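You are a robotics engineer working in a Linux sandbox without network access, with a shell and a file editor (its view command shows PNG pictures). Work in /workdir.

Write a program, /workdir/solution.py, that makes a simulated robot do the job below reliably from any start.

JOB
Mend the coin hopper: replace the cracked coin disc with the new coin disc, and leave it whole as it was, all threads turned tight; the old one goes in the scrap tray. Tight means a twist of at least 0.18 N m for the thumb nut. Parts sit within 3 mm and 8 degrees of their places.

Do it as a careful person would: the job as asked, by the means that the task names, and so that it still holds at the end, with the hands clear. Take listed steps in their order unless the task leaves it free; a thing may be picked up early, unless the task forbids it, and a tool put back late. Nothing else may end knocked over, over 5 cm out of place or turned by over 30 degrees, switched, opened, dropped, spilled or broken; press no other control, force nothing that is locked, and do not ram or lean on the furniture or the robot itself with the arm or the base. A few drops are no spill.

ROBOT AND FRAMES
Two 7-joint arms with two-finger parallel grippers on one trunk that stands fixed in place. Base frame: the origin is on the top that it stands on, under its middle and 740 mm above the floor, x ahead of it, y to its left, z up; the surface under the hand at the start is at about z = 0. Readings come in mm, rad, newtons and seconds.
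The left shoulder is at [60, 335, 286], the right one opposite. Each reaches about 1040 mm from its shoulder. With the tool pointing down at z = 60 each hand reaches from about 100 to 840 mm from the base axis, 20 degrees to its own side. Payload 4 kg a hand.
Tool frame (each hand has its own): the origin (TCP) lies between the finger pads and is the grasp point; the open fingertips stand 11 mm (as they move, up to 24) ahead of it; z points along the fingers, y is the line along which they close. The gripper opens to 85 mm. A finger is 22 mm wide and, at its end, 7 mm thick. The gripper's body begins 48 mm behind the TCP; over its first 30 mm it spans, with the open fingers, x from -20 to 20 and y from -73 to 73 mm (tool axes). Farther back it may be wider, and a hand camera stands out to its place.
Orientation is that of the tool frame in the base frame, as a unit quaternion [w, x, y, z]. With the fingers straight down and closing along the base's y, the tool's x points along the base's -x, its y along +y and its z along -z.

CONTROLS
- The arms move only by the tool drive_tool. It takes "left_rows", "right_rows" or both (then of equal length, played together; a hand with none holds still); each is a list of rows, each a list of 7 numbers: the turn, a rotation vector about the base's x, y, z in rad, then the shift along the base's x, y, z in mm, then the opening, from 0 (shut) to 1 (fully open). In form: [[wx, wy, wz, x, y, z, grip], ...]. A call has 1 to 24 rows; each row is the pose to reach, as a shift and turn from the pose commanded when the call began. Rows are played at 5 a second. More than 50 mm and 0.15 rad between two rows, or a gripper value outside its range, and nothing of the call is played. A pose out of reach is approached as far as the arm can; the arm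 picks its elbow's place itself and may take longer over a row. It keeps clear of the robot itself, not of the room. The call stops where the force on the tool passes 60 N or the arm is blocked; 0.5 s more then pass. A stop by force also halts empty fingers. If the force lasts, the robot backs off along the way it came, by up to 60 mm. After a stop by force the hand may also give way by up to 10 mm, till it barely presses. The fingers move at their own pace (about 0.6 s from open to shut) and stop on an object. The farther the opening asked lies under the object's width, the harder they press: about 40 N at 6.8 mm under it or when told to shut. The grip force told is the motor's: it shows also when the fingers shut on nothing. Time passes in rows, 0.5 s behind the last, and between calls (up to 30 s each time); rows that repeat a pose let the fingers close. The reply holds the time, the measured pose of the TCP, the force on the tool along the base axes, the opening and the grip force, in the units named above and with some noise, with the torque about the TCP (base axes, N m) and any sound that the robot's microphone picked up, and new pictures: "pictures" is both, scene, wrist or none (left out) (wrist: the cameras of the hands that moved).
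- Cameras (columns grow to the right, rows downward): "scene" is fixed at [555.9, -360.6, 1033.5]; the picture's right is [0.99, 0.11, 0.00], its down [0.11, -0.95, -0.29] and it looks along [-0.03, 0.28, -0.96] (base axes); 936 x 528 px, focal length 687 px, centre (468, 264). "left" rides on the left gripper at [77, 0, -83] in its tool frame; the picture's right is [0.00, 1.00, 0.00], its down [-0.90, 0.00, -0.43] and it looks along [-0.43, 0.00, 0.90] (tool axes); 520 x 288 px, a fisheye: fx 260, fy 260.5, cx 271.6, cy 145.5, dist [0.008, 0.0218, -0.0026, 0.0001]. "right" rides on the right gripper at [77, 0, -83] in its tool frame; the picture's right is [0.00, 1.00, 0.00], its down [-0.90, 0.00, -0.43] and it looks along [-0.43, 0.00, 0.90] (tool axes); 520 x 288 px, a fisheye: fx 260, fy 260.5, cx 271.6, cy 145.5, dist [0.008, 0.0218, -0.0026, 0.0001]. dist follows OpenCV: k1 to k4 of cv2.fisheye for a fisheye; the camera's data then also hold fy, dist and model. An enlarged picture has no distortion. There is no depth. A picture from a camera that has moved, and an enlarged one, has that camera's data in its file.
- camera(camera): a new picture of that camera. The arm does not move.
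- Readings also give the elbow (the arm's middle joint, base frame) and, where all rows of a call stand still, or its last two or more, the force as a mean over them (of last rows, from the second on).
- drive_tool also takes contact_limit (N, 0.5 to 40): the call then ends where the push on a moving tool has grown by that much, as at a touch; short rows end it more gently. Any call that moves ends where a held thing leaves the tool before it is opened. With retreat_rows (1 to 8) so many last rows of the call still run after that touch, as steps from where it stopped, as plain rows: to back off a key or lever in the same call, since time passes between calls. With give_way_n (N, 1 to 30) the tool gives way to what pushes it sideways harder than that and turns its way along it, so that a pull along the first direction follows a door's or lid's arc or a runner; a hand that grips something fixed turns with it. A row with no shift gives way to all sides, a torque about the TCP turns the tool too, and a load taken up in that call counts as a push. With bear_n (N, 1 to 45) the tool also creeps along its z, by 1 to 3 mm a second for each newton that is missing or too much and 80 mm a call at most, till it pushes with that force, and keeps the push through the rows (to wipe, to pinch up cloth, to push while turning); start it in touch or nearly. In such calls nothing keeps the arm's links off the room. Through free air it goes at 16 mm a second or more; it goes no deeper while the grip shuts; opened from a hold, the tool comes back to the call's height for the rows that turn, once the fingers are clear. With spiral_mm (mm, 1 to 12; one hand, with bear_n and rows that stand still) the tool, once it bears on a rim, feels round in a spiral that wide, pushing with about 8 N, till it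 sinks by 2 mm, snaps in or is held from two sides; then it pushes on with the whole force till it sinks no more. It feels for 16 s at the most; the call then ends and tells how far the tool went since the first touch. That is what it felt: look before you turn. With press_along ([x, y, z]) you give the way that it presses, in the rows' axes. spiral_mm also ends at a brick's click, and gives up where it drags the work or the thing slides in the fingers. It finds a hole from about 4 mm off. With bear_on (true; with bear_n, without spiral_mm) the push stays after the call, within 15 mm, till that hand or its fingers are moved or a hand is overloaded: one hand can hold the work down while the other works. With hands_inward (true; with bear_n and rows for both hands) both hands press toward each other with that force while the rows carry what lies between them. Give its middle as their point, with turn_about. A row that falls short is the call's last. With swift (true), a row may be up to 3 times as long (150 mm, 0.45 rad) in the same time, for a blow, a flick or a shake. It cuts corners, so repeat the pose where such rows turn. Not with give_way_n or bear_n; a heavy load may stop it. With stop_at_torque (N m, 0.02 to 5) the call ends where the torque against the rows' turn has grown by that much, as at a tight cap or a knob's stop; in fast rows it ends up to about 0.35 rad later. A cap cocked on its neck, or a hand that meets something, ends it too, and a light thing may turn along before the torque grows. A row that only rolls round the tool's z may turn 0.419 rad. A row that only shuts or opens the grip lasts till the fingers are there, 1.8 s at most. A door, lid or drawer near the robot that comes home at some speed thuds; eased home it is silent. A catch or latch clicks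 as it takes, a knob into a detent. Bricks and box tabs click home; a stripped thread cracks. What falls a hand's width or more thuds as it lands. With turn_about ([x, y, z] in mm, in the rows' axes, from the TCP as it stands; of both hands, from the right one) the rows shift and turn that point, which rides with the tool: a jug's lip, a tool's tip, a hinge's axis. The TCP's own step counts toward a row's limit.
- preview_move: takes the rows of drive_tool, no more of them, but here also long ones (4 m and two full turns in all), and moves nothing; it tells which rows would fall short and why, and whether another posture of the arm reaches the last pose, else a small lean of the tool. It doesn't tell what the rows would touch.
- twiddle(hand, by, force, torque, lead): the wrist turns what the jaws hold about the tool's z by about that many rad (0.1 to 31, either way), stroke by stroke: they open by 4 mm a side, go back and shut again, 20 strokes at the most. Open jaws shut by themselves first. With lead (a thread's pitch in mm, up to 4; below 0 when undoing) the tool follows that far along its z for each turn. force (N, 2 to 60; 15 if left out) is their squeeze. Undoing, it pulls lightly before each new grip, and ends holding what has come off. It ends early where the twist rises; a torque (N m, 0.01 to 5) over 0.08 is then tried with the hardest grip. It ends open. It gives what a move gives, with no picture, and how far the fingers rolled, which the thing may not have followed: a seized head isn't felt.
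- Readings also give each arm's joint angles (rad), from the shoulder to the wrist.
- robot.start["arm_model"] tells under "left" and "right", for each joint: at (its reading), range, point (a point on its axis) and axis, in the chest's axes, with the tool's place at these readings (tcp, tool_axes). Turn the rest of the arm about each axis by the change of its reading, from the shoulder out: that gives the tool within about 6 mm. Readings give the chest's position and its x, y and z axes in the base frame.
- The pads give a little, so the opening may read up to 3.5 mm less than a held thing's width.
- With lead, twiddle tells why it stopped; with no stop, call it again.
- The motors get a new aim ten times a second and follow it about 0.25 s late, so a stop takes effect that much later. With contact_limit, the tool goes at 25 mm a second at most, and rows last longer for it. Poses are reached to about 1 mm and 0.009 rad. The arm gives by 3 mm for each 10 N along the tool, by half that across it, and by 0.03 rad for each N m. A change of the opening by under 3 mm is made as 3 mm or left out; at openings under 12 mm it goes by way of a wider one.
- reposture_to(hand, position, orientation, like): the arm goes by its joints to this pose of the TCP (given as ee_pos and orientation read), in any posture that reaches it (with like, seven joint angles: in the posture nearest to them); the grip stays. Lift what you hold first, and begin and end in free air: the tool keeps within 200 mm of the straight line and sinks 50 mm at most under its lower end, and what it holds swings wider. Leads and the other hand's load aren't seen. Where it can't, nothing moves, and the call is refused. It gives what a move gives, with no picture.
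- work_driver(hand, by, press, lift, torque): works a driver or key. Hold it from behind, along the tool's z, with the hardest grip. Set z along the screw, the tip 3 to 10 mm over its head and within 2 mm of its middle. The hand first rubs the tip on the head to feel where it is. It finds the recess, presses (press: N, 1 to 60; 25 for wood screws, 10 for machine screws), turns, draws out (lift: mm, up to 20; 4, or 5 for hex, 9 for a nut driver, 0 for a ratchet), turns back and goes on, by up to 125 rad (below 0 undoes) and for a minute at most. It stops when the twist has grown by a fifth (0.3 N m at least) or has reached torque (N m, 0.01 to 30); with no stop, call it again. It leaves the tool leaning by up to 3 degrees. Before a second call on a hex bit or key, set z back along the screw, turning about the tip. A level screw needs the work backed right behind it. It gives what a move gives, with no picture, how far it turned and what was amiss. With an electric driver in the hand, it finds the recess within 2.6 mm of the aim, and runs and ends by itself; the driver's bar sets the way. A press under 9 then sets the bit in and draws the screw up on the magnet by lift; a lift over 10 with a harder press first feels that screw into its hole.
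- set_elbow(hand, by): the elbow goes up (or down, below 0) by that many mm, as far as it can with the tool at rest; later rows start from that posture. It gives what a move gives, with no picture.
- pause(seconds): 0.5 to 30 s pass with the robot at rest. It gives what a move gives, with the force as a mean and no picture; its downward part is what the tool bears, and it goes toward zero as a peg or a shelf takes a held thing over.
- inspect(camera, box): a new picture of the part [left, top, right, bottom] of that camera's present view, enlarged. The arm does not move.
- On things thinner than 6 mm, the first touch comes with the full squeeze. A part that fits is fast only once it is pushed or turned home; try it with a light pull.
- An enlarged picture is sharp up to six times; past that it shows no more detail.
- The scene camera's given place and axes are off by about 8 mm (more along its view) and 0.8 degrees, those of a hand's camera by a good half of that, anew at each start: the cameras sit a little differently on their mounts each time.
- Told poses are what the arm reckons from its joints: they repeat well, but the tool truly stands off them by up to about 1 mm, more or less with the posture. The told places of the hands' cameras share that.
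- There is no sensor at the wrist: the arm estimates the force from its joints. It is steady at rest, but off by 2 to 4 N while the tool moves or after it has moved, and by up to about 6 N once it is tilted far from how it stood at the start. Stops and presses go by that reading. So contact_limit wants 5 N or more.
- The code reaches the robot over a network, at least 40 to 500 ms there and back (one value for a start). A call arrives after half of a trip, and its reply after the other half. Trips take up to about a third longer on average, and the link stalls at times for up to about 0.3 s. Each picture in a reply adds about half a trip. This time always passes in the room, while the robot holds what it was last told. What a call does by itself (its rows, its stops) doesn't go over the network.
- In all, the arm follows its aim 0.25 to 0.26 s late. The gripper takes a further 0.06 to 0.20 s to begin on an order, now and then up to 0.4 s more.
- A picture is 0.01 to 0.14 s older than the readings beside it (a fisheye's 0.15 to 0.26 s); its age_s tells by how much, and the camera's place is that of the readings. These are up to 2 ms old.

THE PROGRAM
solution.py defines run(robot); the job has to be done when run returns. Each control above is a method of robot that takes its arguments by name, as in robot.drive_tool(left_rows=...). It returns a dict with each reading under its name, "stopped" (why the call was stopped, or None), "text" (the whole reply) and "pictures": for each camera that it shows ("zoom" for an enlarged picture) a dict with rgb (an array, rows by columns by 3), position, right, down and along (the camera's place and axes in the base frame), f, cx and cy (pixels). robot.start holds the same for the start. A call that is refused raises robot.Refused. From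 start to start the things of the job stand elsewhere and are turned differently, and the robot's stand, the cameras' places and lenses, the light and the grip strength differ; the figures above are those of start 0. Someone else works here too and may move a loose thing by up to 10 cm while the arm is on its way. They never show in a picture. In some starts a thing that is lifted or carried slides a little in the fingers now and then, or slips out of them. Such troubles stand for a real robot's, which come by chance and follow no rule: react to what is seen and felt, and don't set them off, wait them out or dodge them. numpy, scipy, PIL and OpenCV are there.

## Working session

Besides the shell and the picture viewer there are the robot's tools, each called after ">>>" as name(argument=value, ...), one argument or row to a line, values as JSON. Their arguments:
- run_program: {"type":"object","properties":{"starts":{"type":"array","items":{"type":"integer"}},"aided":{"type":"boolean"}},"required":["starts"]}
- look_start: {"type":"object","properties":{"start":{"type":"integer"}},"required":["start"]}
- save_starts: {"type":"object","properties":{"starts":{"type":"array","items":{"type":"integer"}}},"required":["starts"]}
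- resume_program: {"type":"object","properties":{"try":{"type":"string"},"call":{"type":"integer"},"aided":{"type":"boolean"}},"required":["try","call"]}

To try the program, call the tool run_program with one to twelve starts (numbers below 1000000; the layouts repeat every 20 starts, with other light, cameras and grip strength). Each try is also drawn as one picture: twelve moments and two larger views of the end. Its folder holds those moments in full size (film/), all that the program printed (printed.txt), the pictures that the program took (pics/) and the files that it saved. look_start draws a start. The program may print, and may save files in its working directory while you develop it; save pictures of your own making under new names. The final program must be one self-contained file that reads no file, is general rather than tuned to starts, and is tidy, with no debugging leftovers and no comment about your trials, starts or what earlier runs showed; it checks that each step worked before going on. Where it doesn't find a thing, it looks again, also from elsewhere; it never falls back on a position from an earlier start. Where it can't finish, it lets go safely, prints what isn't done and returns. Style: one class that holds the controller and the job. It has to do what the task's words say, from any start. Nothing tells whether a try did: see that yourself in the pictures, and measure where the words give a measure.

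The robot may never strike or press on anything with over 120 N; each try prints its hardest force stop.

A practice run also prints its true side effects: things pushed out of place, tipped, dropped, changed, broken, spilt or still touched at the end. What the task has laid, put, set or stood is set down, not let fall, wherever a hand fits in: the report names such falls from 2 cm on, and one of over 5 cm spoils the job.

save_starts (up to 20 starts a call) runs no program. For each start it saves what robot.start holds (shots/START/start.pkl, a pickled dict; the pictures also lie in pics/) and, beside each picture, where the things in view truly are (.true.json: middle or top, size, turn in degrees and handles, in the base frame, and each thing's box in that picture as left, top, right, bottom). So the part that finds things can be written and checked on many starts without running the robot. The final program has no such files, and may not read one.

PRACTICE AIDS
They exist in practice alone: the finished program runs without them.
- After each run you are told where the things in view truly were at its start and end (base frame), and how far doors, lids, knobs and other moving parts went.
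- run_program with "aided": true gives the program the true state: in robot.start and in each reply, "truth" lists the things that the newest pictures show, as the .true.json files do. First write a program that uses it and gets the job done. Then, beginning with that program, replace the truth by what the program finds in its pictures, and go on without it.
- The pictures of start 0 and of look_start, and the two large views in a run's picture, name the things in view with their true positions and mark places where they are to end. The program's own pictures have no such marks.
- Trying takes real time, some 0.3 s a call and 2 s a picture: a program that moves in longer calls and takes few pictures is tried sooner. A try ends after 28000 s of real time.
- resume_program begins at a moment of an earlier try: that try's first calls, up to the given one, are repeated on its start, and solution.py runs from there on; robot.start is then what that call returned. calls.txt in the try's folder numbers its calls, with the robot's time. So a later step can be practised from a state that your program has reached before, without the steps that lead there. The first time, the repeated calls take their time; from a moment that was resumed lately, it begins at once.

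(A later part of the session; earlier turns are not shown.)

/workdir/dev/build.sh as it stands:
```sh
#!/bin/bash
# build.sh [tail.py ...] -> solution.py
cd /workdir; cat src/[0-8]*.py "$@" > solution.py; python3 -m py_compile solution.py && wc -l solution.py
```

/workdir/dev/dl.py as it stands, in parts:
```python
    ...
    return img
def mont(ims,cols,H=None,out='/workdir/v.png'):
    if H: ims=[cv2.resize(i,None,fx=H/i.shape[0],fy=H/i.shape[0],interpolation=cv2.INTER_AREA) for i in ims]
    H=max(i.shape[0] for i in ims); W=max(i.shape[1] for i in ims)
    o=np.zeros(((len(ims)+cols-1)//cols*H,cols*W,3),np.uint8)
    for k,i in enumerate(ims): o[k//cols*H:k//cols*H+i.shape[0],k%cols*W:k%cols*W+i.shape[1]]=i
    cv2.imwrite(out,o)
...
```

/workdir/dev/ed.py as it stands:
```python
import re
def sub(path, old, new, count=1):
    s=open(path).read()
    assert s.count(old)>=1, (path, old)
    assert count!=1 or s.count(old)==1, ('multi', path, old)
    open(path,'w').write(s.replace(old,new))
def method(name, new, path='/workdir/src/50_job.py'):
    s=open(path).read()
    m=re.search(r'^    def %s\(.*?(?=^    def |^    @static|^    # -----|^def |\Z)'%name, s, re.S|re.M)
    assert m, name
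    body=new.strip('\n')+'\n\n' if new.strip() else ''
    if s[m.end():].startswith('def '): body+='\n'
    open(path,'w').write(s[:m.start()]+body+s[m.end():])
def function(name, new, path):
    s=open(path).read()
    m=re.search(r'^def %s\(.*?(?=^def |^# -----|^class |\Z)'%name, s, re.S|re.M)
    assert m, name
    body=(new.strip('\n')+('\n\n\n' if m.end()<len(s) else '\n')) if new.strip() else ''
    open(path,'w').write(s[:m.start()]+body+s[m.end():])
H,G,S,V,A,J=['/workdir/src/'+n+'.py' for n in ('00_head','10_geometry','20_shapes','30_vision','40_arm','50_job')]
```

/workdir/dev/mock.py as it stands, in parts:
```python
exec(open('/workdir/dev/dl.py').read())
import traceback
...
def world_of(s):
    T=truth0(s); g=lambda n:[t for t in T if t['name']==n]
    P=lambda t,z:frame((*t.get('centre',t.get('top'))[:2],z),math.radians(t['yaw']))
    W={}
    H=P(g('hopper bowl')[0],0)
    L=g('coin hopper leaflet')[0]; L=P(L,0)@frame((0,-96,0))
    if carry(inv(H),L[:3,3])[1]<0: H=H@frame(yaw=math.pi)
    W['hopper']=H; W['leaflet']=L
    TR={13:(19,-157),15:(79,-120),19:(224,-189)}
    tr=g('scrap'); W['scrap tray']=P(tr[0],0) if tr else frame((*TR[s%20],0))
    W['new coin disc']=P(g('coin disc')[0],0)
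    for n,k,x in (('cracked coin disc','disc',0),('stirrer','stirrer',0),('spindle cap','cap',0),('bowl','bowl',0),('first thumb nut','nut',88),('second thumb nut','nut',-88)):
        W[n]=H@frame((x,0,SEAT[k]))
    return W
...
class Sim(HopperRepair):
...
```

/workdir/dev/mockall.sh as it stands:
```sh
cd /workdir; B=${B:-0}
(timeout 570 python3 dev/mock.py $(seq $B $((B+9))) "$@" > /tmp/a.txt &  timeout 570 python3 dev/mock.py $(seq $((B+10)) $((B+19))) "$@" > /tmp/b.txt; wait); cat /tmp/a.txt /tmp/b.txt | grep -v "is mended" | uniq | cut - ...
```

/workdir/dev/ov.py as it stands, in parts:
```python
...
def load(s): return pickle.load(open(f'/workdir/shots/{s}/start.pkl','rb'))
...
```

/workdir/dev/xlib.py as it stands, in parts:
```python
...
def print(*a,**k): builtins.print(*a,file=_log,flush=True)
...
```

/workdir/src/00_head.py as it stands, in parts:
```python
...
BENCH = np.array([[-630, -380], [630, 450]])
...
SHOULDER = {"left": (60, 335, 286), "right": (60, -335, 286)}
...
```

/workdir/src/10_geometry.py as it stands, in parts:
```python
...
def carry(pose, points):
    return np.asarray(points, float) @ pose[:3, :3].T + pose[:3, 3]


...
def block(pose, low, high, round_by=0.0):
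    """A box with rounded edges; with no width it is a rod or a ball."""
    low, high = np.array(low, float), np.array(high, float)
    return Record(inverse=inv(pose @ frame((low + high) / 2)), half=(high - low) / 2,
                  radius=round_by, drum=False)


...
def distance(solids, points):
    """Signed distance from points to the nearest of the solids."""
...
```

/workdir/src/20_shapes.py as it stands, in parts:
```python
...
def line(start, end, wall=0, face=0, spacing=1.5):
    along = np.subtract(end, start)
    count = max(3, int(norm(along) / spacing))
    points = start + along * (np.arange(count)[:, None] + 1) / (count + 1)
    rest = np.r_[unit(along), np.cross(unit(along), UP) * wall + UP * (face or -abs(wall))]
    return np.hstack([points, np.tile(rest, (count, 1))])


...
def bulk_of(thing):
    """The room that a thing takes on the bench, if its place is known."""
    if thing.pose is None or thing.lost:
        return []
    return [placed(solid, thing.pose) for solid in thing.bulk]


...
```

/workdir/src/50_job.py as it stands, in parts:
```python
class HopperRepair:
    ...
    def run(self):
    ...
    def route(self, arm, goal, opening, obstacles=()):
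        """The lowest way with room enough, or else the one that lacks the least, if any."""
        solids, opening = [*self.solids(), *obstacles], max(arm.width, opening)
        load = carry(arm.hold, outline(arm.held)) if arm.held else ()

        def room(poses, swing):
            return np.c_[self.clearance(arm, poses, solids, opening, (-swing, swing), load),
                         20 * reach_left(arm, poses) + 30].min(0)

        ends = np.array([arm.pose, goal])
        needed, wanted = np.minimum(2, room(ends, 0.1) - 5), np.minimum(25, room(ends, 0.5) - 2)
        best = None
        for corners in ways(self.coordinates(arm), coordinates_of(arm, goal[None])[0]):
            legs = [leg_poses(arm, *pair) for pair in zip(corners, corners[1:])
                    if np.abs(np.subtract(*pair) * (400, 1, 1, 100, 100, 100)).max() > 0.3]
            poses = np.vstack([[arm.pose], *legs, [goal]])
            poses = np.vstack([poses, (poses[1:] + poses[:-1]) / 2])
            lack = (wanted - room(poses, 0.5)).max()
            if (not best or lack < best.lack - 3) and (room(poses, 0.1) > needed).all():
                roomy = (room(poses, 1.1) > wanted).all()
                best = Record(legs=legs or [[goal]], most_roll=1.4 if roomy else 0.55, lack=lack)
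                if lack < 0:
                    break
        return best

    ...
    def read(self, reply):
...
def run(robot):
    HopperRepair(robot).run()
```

```bash
cd /workdir && cat dev/dl.py | head -30; nproc; cat > dev/t_track.py <<'E'
import sys
argv=sys.argv; 
__name__='x'
exec(open('/workdir/dev/mock.py').read())
import io,contextlib
import matplotlib; matplotlib.use('Agg')
E
python3 -c "import matplotlib" ; cat > dev/t_track.py <<'E'
import sys
__name__='x'
exec(open('/workdir/dev/mock.py').read())
import io,contextlib
class M2(Mock):
    def drive_tool(s,**k):
        n0=len(s.trace); A=s.A['left' if k.get('left_rows') else 'right']; h=A.held
        r=super().drive_tool(**k)
        if h and A.held==h: s.carried+= [(h,t[2]) for t in s.trace[n0:]]
        else: s.carried.append(None)
        return r
for n in [int(a) for a in sys.argv[1:] if a.isdigit()]:
    R=M2(n); R.carried=[]; R.check=False; J=Sim(R); out=io.StringIO()
    W0={k:v.copy() for k,v in R.W.items()}
    with contextlib.redirect_stdout(out): J.run()
    foot=[block(R.W['leaflet'],(-212,30,0),(212,195,1000))]
    res={}; tot=0
    for a,b in zip(R.carried,R.carried[1:]):
        if a and b:
            d=distance(foot,b[1]); L=norm(a[1]-b[1]); tot+=L
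            e=res.setdefault(b[0],[1e3,0]); e[0]=min(e[0],d); e[1]+=L*(d<60)
    print(n,J.main.name,'carry',round(tot),'t',round(R.t),{k:(round(float(v[0])),round(v[1])) for k,v in res.items() if v[1]>0},[l for l in out.getvalue().split('\n') if l and not l.startswith('Done') and 'mended' not in l],flush=True)
    pickle.dump((W0,R.carried,J.main.name),open(f'/tmp/track_{n%20}.pkl','wb'))
E
cat > dev/draw_track.py <<'E'
exec(open('/workdir/dev/dl.py').read())
S=0.22; W,Hh=300,240
img=np.full((4*Hh,5*W,3),255,np.uint8)
col={'first thumb nut':(0,160,255),'second thumb nut':(0,100,200),'bowl':(255,80,0),'spindle cap':(0,200,200),'stirrer':(0,0,255),'cracked coin disc':(120,160,180),'new coin disc':(120,120,120)}
for n in range(20):
    W0,c,main=pickle.load(open(f'/tmp/track_{n}.pkl','rb'))
    im=np.full((Hh,W,3),255,np.uint8)
    px=lambda p:np.c_[W/2-S*np.atleast_2d(p)[:,1],Hh-35-S*np.atleast_2d(p)[:,0]].astype(np.int32)
    rect=lambda P,a,b,k:cv2.polylines(im,[px(carry(P,np.array([(a[0],a[1],0),(b[0],a[1],0),(b[0],b[1],0),(a[0],b[1],0)],float)))],True,k,1)
    rect(W0['hopper'],(-108,-58),(108,58),(0,0,0)); rect(W0['hopper'],BENCH[0],BENCH[1],(180,180,180)); rect(W0['leaflet'],(-212,0),(212,195),(0,150,0)); rect(W0['scrap tray'],(-63,-63),(63,63),(0,0,255))
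    for p in ((0,0,0),*SHOULDER.values()): cv2.circle(im,tuple(map(int,px(np.array(p,float))[0])),int(55*S),(90,90,90),1)
    for a,b in zip(c,c[1:]):
        if a and b: cv2.line(im,tuple(map(int,px(a[1])[0])),tuple(map(int,px(b[1])[0])),col[a[0]],1)
    cv2.putText(im,f'{n} {main}',(3,12),0,.4,(0,0,0)); cv2.rectangle(im,(0,0),(W-1,Hh-1),(200,200,200))
    img[n//5*Hh:(n//5+1)*Hh,n%5*W:(n%5+1)*W]=im
cv2.imwrite('/workdir/v.png',img)
E
(timeout 570 python3 dev/t_track.py $(seq 60 69) > /tmp/a.txt & timeout 570 python3 dev/t_track.py $(seq 70 79) > /tmp/b.txt; wait); cat /tmp/a.txt /tmp/b.txt; python3 dev/draw_track.py
```

```text
import glob,json,pickle,sys,time,os
for f in sorted(glob.glob('/workdir/src/[0-8]*.py')): exec(compile(open(f).read(),f,'exec'))
np.set_printoptions(precision=2,suppress=True,linewidth=200)
def loadpic(f):
    d=json.load(open(f[:-4]+'.json')); d['rgb']=cv2.imread(f)[...,::-1].copy(); return d
def draw(view,shape,pose,res=None,img=None,k=2):
    if img is None: img=cv2.resize(np.uint8(np.clip(view.rgb[...,::-1],0,255)),None,fx=k,fy=k,interpolation=cv2.INTER_CUBIC)
    e=visible_edges(view,shape,pose)
    for u in project(view,carry(pose,e[:,:3])):
        if abs(u).max()<5000: cv2.circle(img,tuple(np.round(((u+.5)*k-.5)*16).astype(int)),20,(255,0,255),-1,cv2.LINE_AA,4)
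    if res is not None and res.share>0:
        for u in project(view,carry(pose,res.points)): cv2.circle(img,tuple(np.round(((u+.5)*k-.5)*16).astype(int)),20,(0,200,0),-1,cv2.LINE_AA,4)
    return img
def mont(ims,cols,H=None,out='/workdir/v.png'):
    if H: ims=[cv2.resize(i,None,fx=H/i.shape[0],fy=H/i.shape[0],interpolation=cv2.INTER_AREA) for i in ims]
    H=max(i.shape[0] for i in ims); W=max(i.shape[1] for i in ims)
    o=np.zeros(((len(ims)+cols-1)//cols*H,cols*W,3),np.uint8)
    for k,i in enumerate(ims): o[k//cols*H:k//cols*H+i.shape[0],k%cols*W:k%cols*W+i.shape[1]]=i
    cv2.imwrite(out,o)
def truth0(s): return json.load(open(f'/workdir/shots/{s%20}/pics/000_scene.true.json'))['things']
def tget(s,n): return [t for t in truth0(s) if t['name']==n]
def zooms(run): return sorted(glob.glob(f'/workdir/runs/{run}/pics/*zoom.png'))
def rect(view,pose,z,half,res,tick=10):
    xs=np.arange(-half[0],half[0],res); ys=np.arange(half[1],-half[1],-res)
    P=np.stack(np.meshgrid(xs,ys,[z]),-1)[:,:,0]
    img=np.uint8(np.clip(sample(view.rgb,project(view,carry(pose,P)))[...,::-1],0,255)).copy()
    for x in np.arange(-(half[0]//tick)*tick,half[0],tick):
        for y in np.arange(-(half[1]//tick)*tick,half[1],tick):
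            cv2.circle(img,(int(round((x+half[0])/res)),int(round((half[1]-y)/res))),2 if x==0 or y==0 else 1,(0,255,0) if x%(5*tick) or y%(5*tick) else (0,0,255),-1)
    return img
2
60 right carry 4471 t 656 {} []
61 right carry 4030 t 680 {} []
62 right carry 5087 t 670 {'cracked coin disc': (60, 38)} []
63 left carry 4601 t 645 {} []
64 right carry 4265 t 685 {} []
65 right carry 4744 t 665 {} []
66 right carry 7008 t 850 {'stirrer': (48, 267), 'cracked coin disc': (36, 103)} []
67 left carry 4674 t 902 {} []
68 right carry 4056 t 693 {} []
69 right carry 5802 t 705 {'stirrer': (58, 67)} []
70 right carry 4329 t 708 {} []
71 left carry 4367 t 671 {} []
72 right carry 4397 t 666 {} []
73 left carry 6479 t 982 {'second thumb nut': (-20, 357), 'stirrer': (-63, 611)} []
74 right carry 4538 t 692 {} []
75 left carry 4621 t 714 {} []
76 right carry 4512 t 680 {} []
77 right carry 4383 t 669 {} []
78 right carry 4043 t 658 {} []
79 right carry 5781 t 864 {} []Traceback (most recent call last):
  File "<string>", line 1, in <module>
    import matplotlib
ModuleNotFoundError: No module named 'matplotlib'
```

View /workdir/v.png

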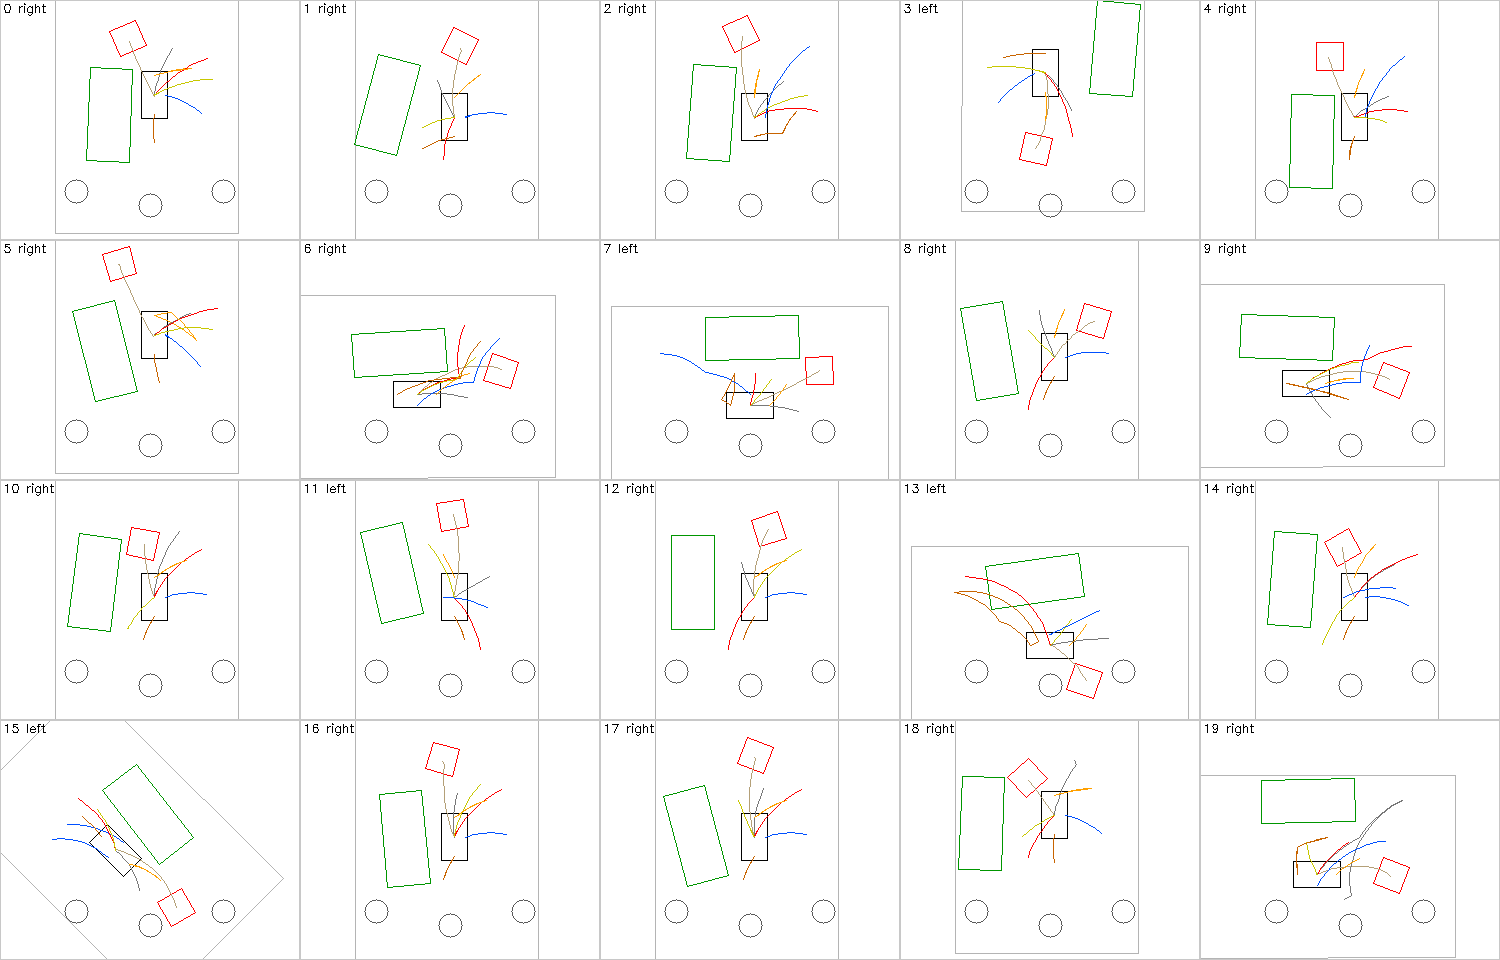

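```bash
cd /workdir && python3 - <<'E'
exec(open('/workdir/dev/ed.py').read())
sub(J,'''        """The lowest way with room enough, or else the one that lacks the least, if any."""
''','''        """The lowest way with room enough, or else the one that lacks the least, if any.

        Carrying a part over the leaflet counts as a lack too: no hand gets in behind the page.
        """
''')
sub(J,'''            lack = (wanted - room(poses, 0.5)).max()
''','''            lack, track = (wanted - room(poses, 0.5)).max(), poses[:, :3, 3] * (1, 1, 0)
            if arm.held and distance(bulk_of(self.things.leaflet), track).min() < 20:
                lack = max(lack, 0) + 14
''')
E
(timeout 570 python3 dev/t_track.py $(seq 60 69) > /tmp/a.txt & timeout 570 python3 dev/t_track.py $(seq 70 79) > /tmp/b.txt; wait); cat /tmp/a.txt /tmp/b.txt; python3 dev/draw_track.py
```

```text
60 right carry 4471 t 656 {} []
61 right carry 4030 t 680 {} []
62 right carry 5087 t 670 {'cracked coin disc': (60, 38)} []
63 left carry 4601 t 645 {} []
64 right carry 4265 t 685 {} []
65 right carry 4744 t 665 {} []
66 right carry 6993 t 851 {'stirrer': (48, 267)} []
67 left carry 4674 t 902 {} []
68 right carry 4056 t 693 {} []
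69 right carry 5802 t 705 {'stirrer': (58, 67)} []
70 right carry 4329 t 708 {} []
71 left carry 4367 t 671 {} []
72 right carry 4397 t 666 {} []
73 left carry 6336 t 935 {'bowl': (-33, 545)} []
74 right carry 4538 t 692 {} []
75 left carry 4621 t 714 {} []
76 right carry 4512 t 680 {} []
77 right carry 4383 t 669 {} []
78 right carry 4043 t 658 {} []
79 right carry 5781 t 864 {} []
```

View /workdir/v.png

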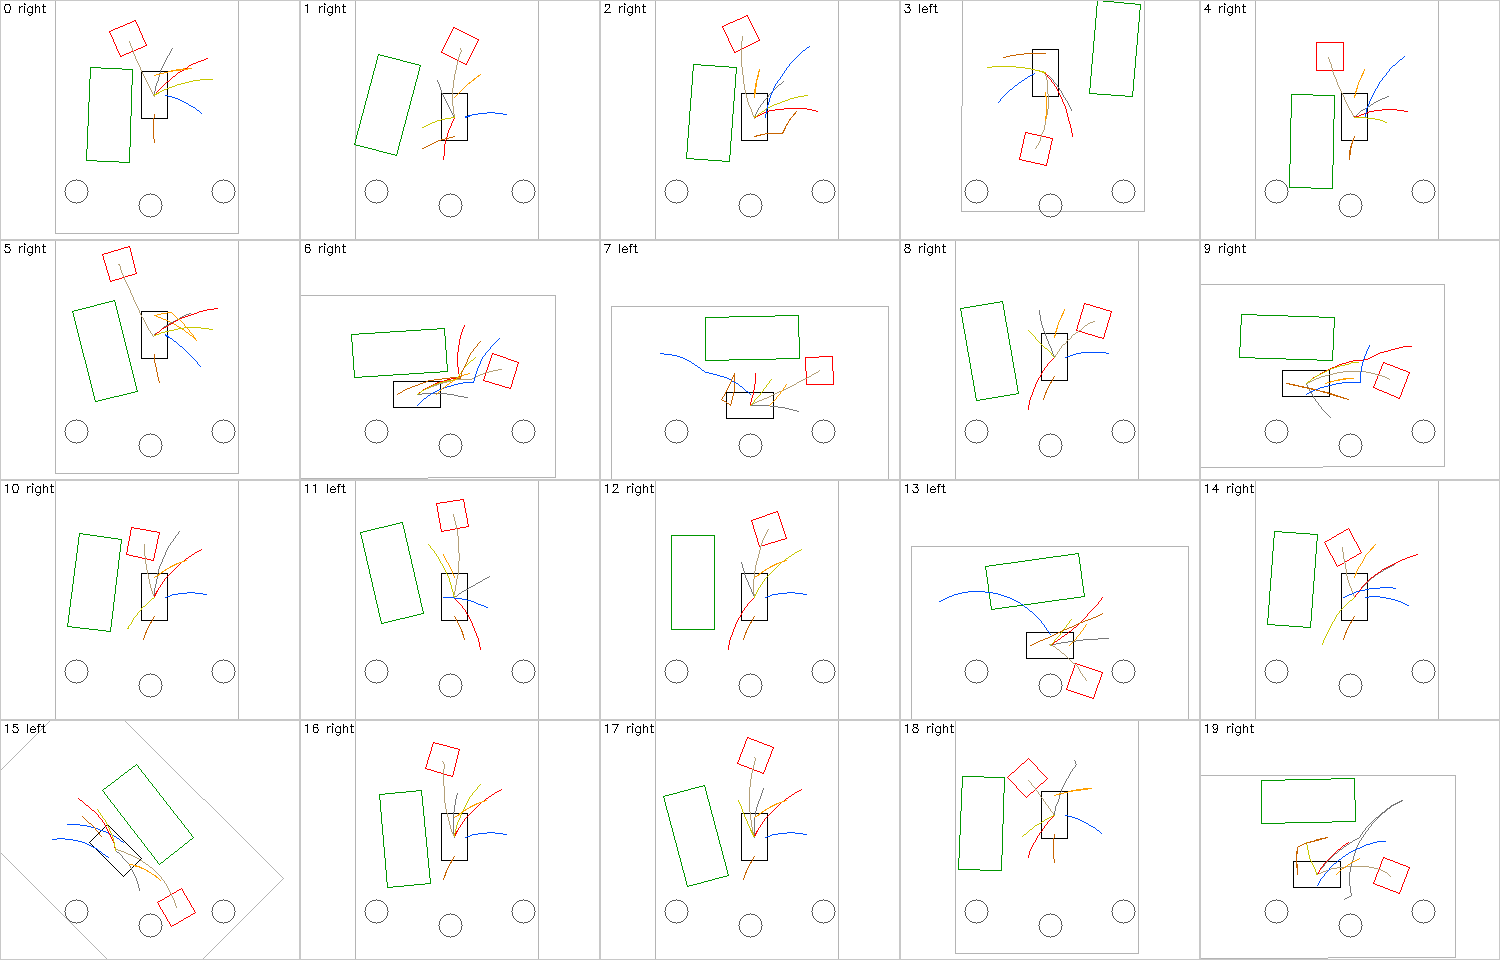

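```bash
cd /workdir && for th in 10 3; do sed -i "s/track).min() < [0-9]*:/track).min() < $th:/" src/50_job.py; echo th $th; (python3 dev/t_track.py 73 13 & python3 dev/t_track.py 66; wait); done; python3 dev/mock.py 73 -v | grep -E "down|==" ; BIAS_R=100 python3 dev/mock.py 73 -v | grep -E "down|==|Trouble|Stopped"
```

```text
th 10
66 right carry 6993 t 851 {'stirrer': (48, 267)} []
73 left carry 5414 t 963 {'bowl': (32, 203)} []
13 left carry 5414 t 964 {'bowl': (32, 203)} []
th 3
66 right carry 7008 t 850 {'stirrer': (48, 267), 'cracked coin disc': (36, 103)} []
73 left carry 4728 t 957 {'second thumb nut': (28, 271)} []
13 left carry 4728 t 957 {'second thumb nut': (28, 271)} []
== 73 left [21.5, 33.0] t 957 cpu 14 trunk(29,277,l,4,0.2) leaf(14,454,l,10,-0.0) reach -1 parks ['[  88. -728.]'] roll 3.09 right call 1 roll 3.06 right call 1
      down left first thumb nut [ 276. -168.] 0
      down left second thumb nut [420. 432.] 0
      down left bowl [ 372. -264.] 0
      down left spindle cap [300. -96.] 0
      down left stirrer [324. -24.] 0
      down left cracked coin disc [  16. -165.] 22
== 73 right [21.5, 33.0] t 906 cpu 12 trunk(13,251,r,10,0.1) leaf(25,111,r,10,0.0) reach -1 parks ['[446. 257.]', '[ 88. 728.]']
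      down right first thumb nut [ 444. -312.] 0
      down right second thumb nut [252. 192.] 0
      down right bowl [ 420. -432.] 0
      down right spindle cap [324. -72.] 0
      down right stirrer [228. 264.] 0
      down right cracked coin disc [   9. -162.] 12
      down right new coin disc [ 372. -240.] 22
```

```bash
cd /workdir && sed -i "s/track).min() < [0-9]*:/track).min() < 5:/" src/50_job.py && python3 dev/t_track.py 73 && B=60 bash dev/mockall.sh | cut -c1-200
```

```text
73 left carry 4728 t 957 {'second thumb nut': (28, 271)} []
== 60 right [27.1, 13.4] t 656 cpu 11 reach 16 parks ['[446. 257.]']
== 61 right [12.8, 12.6] t 680 cpu 9 leaf(38,129,r,10,0.2) reach 8 parks ['[452. 296.]']
== 62 right [15.8, 13.0] t 670 cpu 9 reach 16 parks ['[446. 257.]']
== 63 left [8.1, inf] t 645 cpu 10 leaf(31,1,r,5,0.1) reach 1 parks ['[ 454. -335.]']
== 64 right [18.5, 13.1] t 685 cpu 9 reach 21 parks ['[446. 257.]']
== 65 right [27.1, 12.9] t 665 cpu 10 reach 16 parks ['[446. 257.]'] view scrap tray 0.44
      down right cracked coin disc [828. 148.] 40
== 66 right [inf, 12.7] t 850 cpu 13 leaf(25,183,r,10,-0.1) reach 11 parks ['[ 88. 728.]']
== 67 left [18.4, 25.9] t 902 cpu 11 leaf(36,240,l,7,-0.0) reach (-32, 1, 'right') parks ['[  88. -728.]', '[  88. -728.]']
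== 68 right [13.0, 6.2] t 693 cpu 9 reach 33 parks ['[446. 257.]']
== 69 right [14.2, 7.6] t 705 cpu 10 trunk(31,173,r,12,-0.1) leaf(26,125,r,10,-0.1) reach 7 parks ['[ 88. 728.]']
== 70 right [19.8, 6.1] t 708 cpu 11 reach 28 parks ['[446. 257.]']
== 71 left [12.8, 12.8] t 671 cpu 9 reach 9 parks ['[ 406. -524.]']
== 72 right [12.8, 6.7] t 666 cpu 9 arm(38,266,r,17,0.1) reach 16 parks ['[452. 296.]']
== 73 left [21.5, 33.0] t 957 cpu 14 trunk(29,277,l,4,0.2) leaf(14,454,l,10,-0.0) reach -1 parks ['[  88. -728.]'] roll 3.09 right call 1 roll 3.06 right call 1
== 74 right [19.9, 6.0] t 692 cpu 10 reach 37 parks ['[446. 257.]']
== 75 left [13.2, 16.1] t 714 cpu 10 trunk(37,166,l,6,0.1) reach -1 parks ['[ 436. -219.]']
== 76 right [12.9, 12.9] t 680 cpu 9 reach 9 parks ['[446. 257.]']
== 77 right [13.1, 12.8] t 669 cpu 9 reach 9 parks ['[446. 257.]']
== 78 right [19.8, 18.6] t 658 cpu 8 leaf(31,122,l,4,0.0) reach 1 parks ['[446. 257.]', '[454. 335.]']
== 79 right [inf, 27.8] t 864 cpu 11 trunk(25,229,r,0,-0.2) reach 30 parks ['[ 88. 728.]']
```

```bash
cd /workdir && B=80 bash dev/mockall.sh -m | grep -v "moved\|down" | cut -c1-170; bash dev/build.sh; md5sum solution.py; awk 'length>100' solution.py | wc -l; diff solution.py runs/050_start313/solution.py
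```

```text
== 80 right [27.1, 13.4] t 689 cpu 12 reach 16 parks ['[446. 257.]'] view stirrer 0.00 view first thumb nut 0.14
== 81 right [12.8, 12.6] t 725 cpu 12 leaf(38,128,r,10,0.2) reach (-2, 156, 'right') parks ['[452. 296.]'] view new coin disc 0.42
== 82 right [15.8, 13.0] t 677 cpu 10 reach 21 parks ['[446. 257.]']
== 83 left [7.9, inf] t 662 cpu 12 leaf(31,1,r,5,0.1) reach 1 parks ['[ 454. -335.]'] view scrap tray 0.43 view stirrer 0.48
== 84 left [10.6, 12.8] t 853 cpu 11 leaf(25,219,l,25,-0.1) reach 22 parks ['[ 452. -374.]']
== 85 right [27.1, 12.9] t 677 cpu 12 reach 14 parks ['[446. 257.]'] view scrap tray 0.40
== 86 right [inf, 12.7] t 875 cpu 15 leaf(25,183,r,10,-0.1) reach -1 parks ['[ 88. 728.]']
== 87 left [18.4, 25.9] t 895 cpu 12 leaf(36,237,l,7,-0.0) reach 2 parks ['[  88. -728.]', '[  88. -728.]']
== 88 right [13.0, 6.2] t 707 cpu 11 leaf(5,192,r,7,-0.2) reach 9 parks ['[446. 257.]']
== 89 right [14.2, 7.6] t 714 cpu 11 trunk(31,174,r,12,-0.1) leaf(26,126,r,10,-0.1) reach 7 parks ['[ 88. 728.]']
== 90 right [19.8, 6.1] t 737 cpu 12 reach 8 parks ['[446. 257.]']
== 91 left [12.8, 12.8] t 706 cpu 11 leaf(29,173,l,23,0.3) reach 10 parks ['[ 406. -524.]']
== 92 right [12.8, 6.7] t 684 cpu 11 leaf(34,1,l,18,-0.1) arm(38,275,r,17,0.1) reach 16 parks ['[452. 296.]']
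== 93 left [21.5, 33.0] t 962 cpu 15 trunk(29,277,l,4,0.2) leaf(14,456,l,10,-0.0) reach -1 parks ['[  88. -728.]'] roll 3.09 right call 1 roll 3.06 right call 1
== 94 right [19.9, 6.0] t 708 cpu 13 reach 25 parks ['[446. 257.]']
== 95 left [13.2, 16.1] t 722 cpu 12 trunk(37,167,l,6,0.1) reach 13 parks ['[ 436. -219.]']
== 96 right [12.9, 12.9] t 689 cpu 10 reach 9 parks ['[446. 257.]'] view bowl 0.46
== 97 right [13.1, 12.8] t 681 cpu 13 reach 9 parks ['[446. 257.]'] view stirrer 0.21
== 98 right [19.8, 18.6] t 671 cpu 11 leaf(31,122,l,4,-0.1) reach 1 parks ['[446. 257.]', '[454. 335.]']
== 99 right [inf, 27.8] t 864 cpu 12 trunk(25,229,r,0,-0.2) reach 17 parks ['[ 88. 728.]']
1891 solution.py
6057d1958576c8bf3d9af85183b1f160  solution.py
0
1778,1781c1778
<         """The lowest way with room enough, or else the one that lacks the least, if any.
< 
<         Carrying a part over the leaflet counts as a lack too: no hand gets in behind the page.
<         """
---
>         """The lowest way with room enough, or else the one that lacks the least, if any."""
1797,1799c1794
<             lack, track = (wanted - room(poses, 0.5)).max(), poses[:, :3, 3] * (1, 1, 0)
<             if arm.held and distance(bulk_of(self.things.leaflet), track).min() < 5:
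<                 lack = max(lack, 0) + 14
---
>             lack = (wanted - room(poses, 0.5)).max()
```

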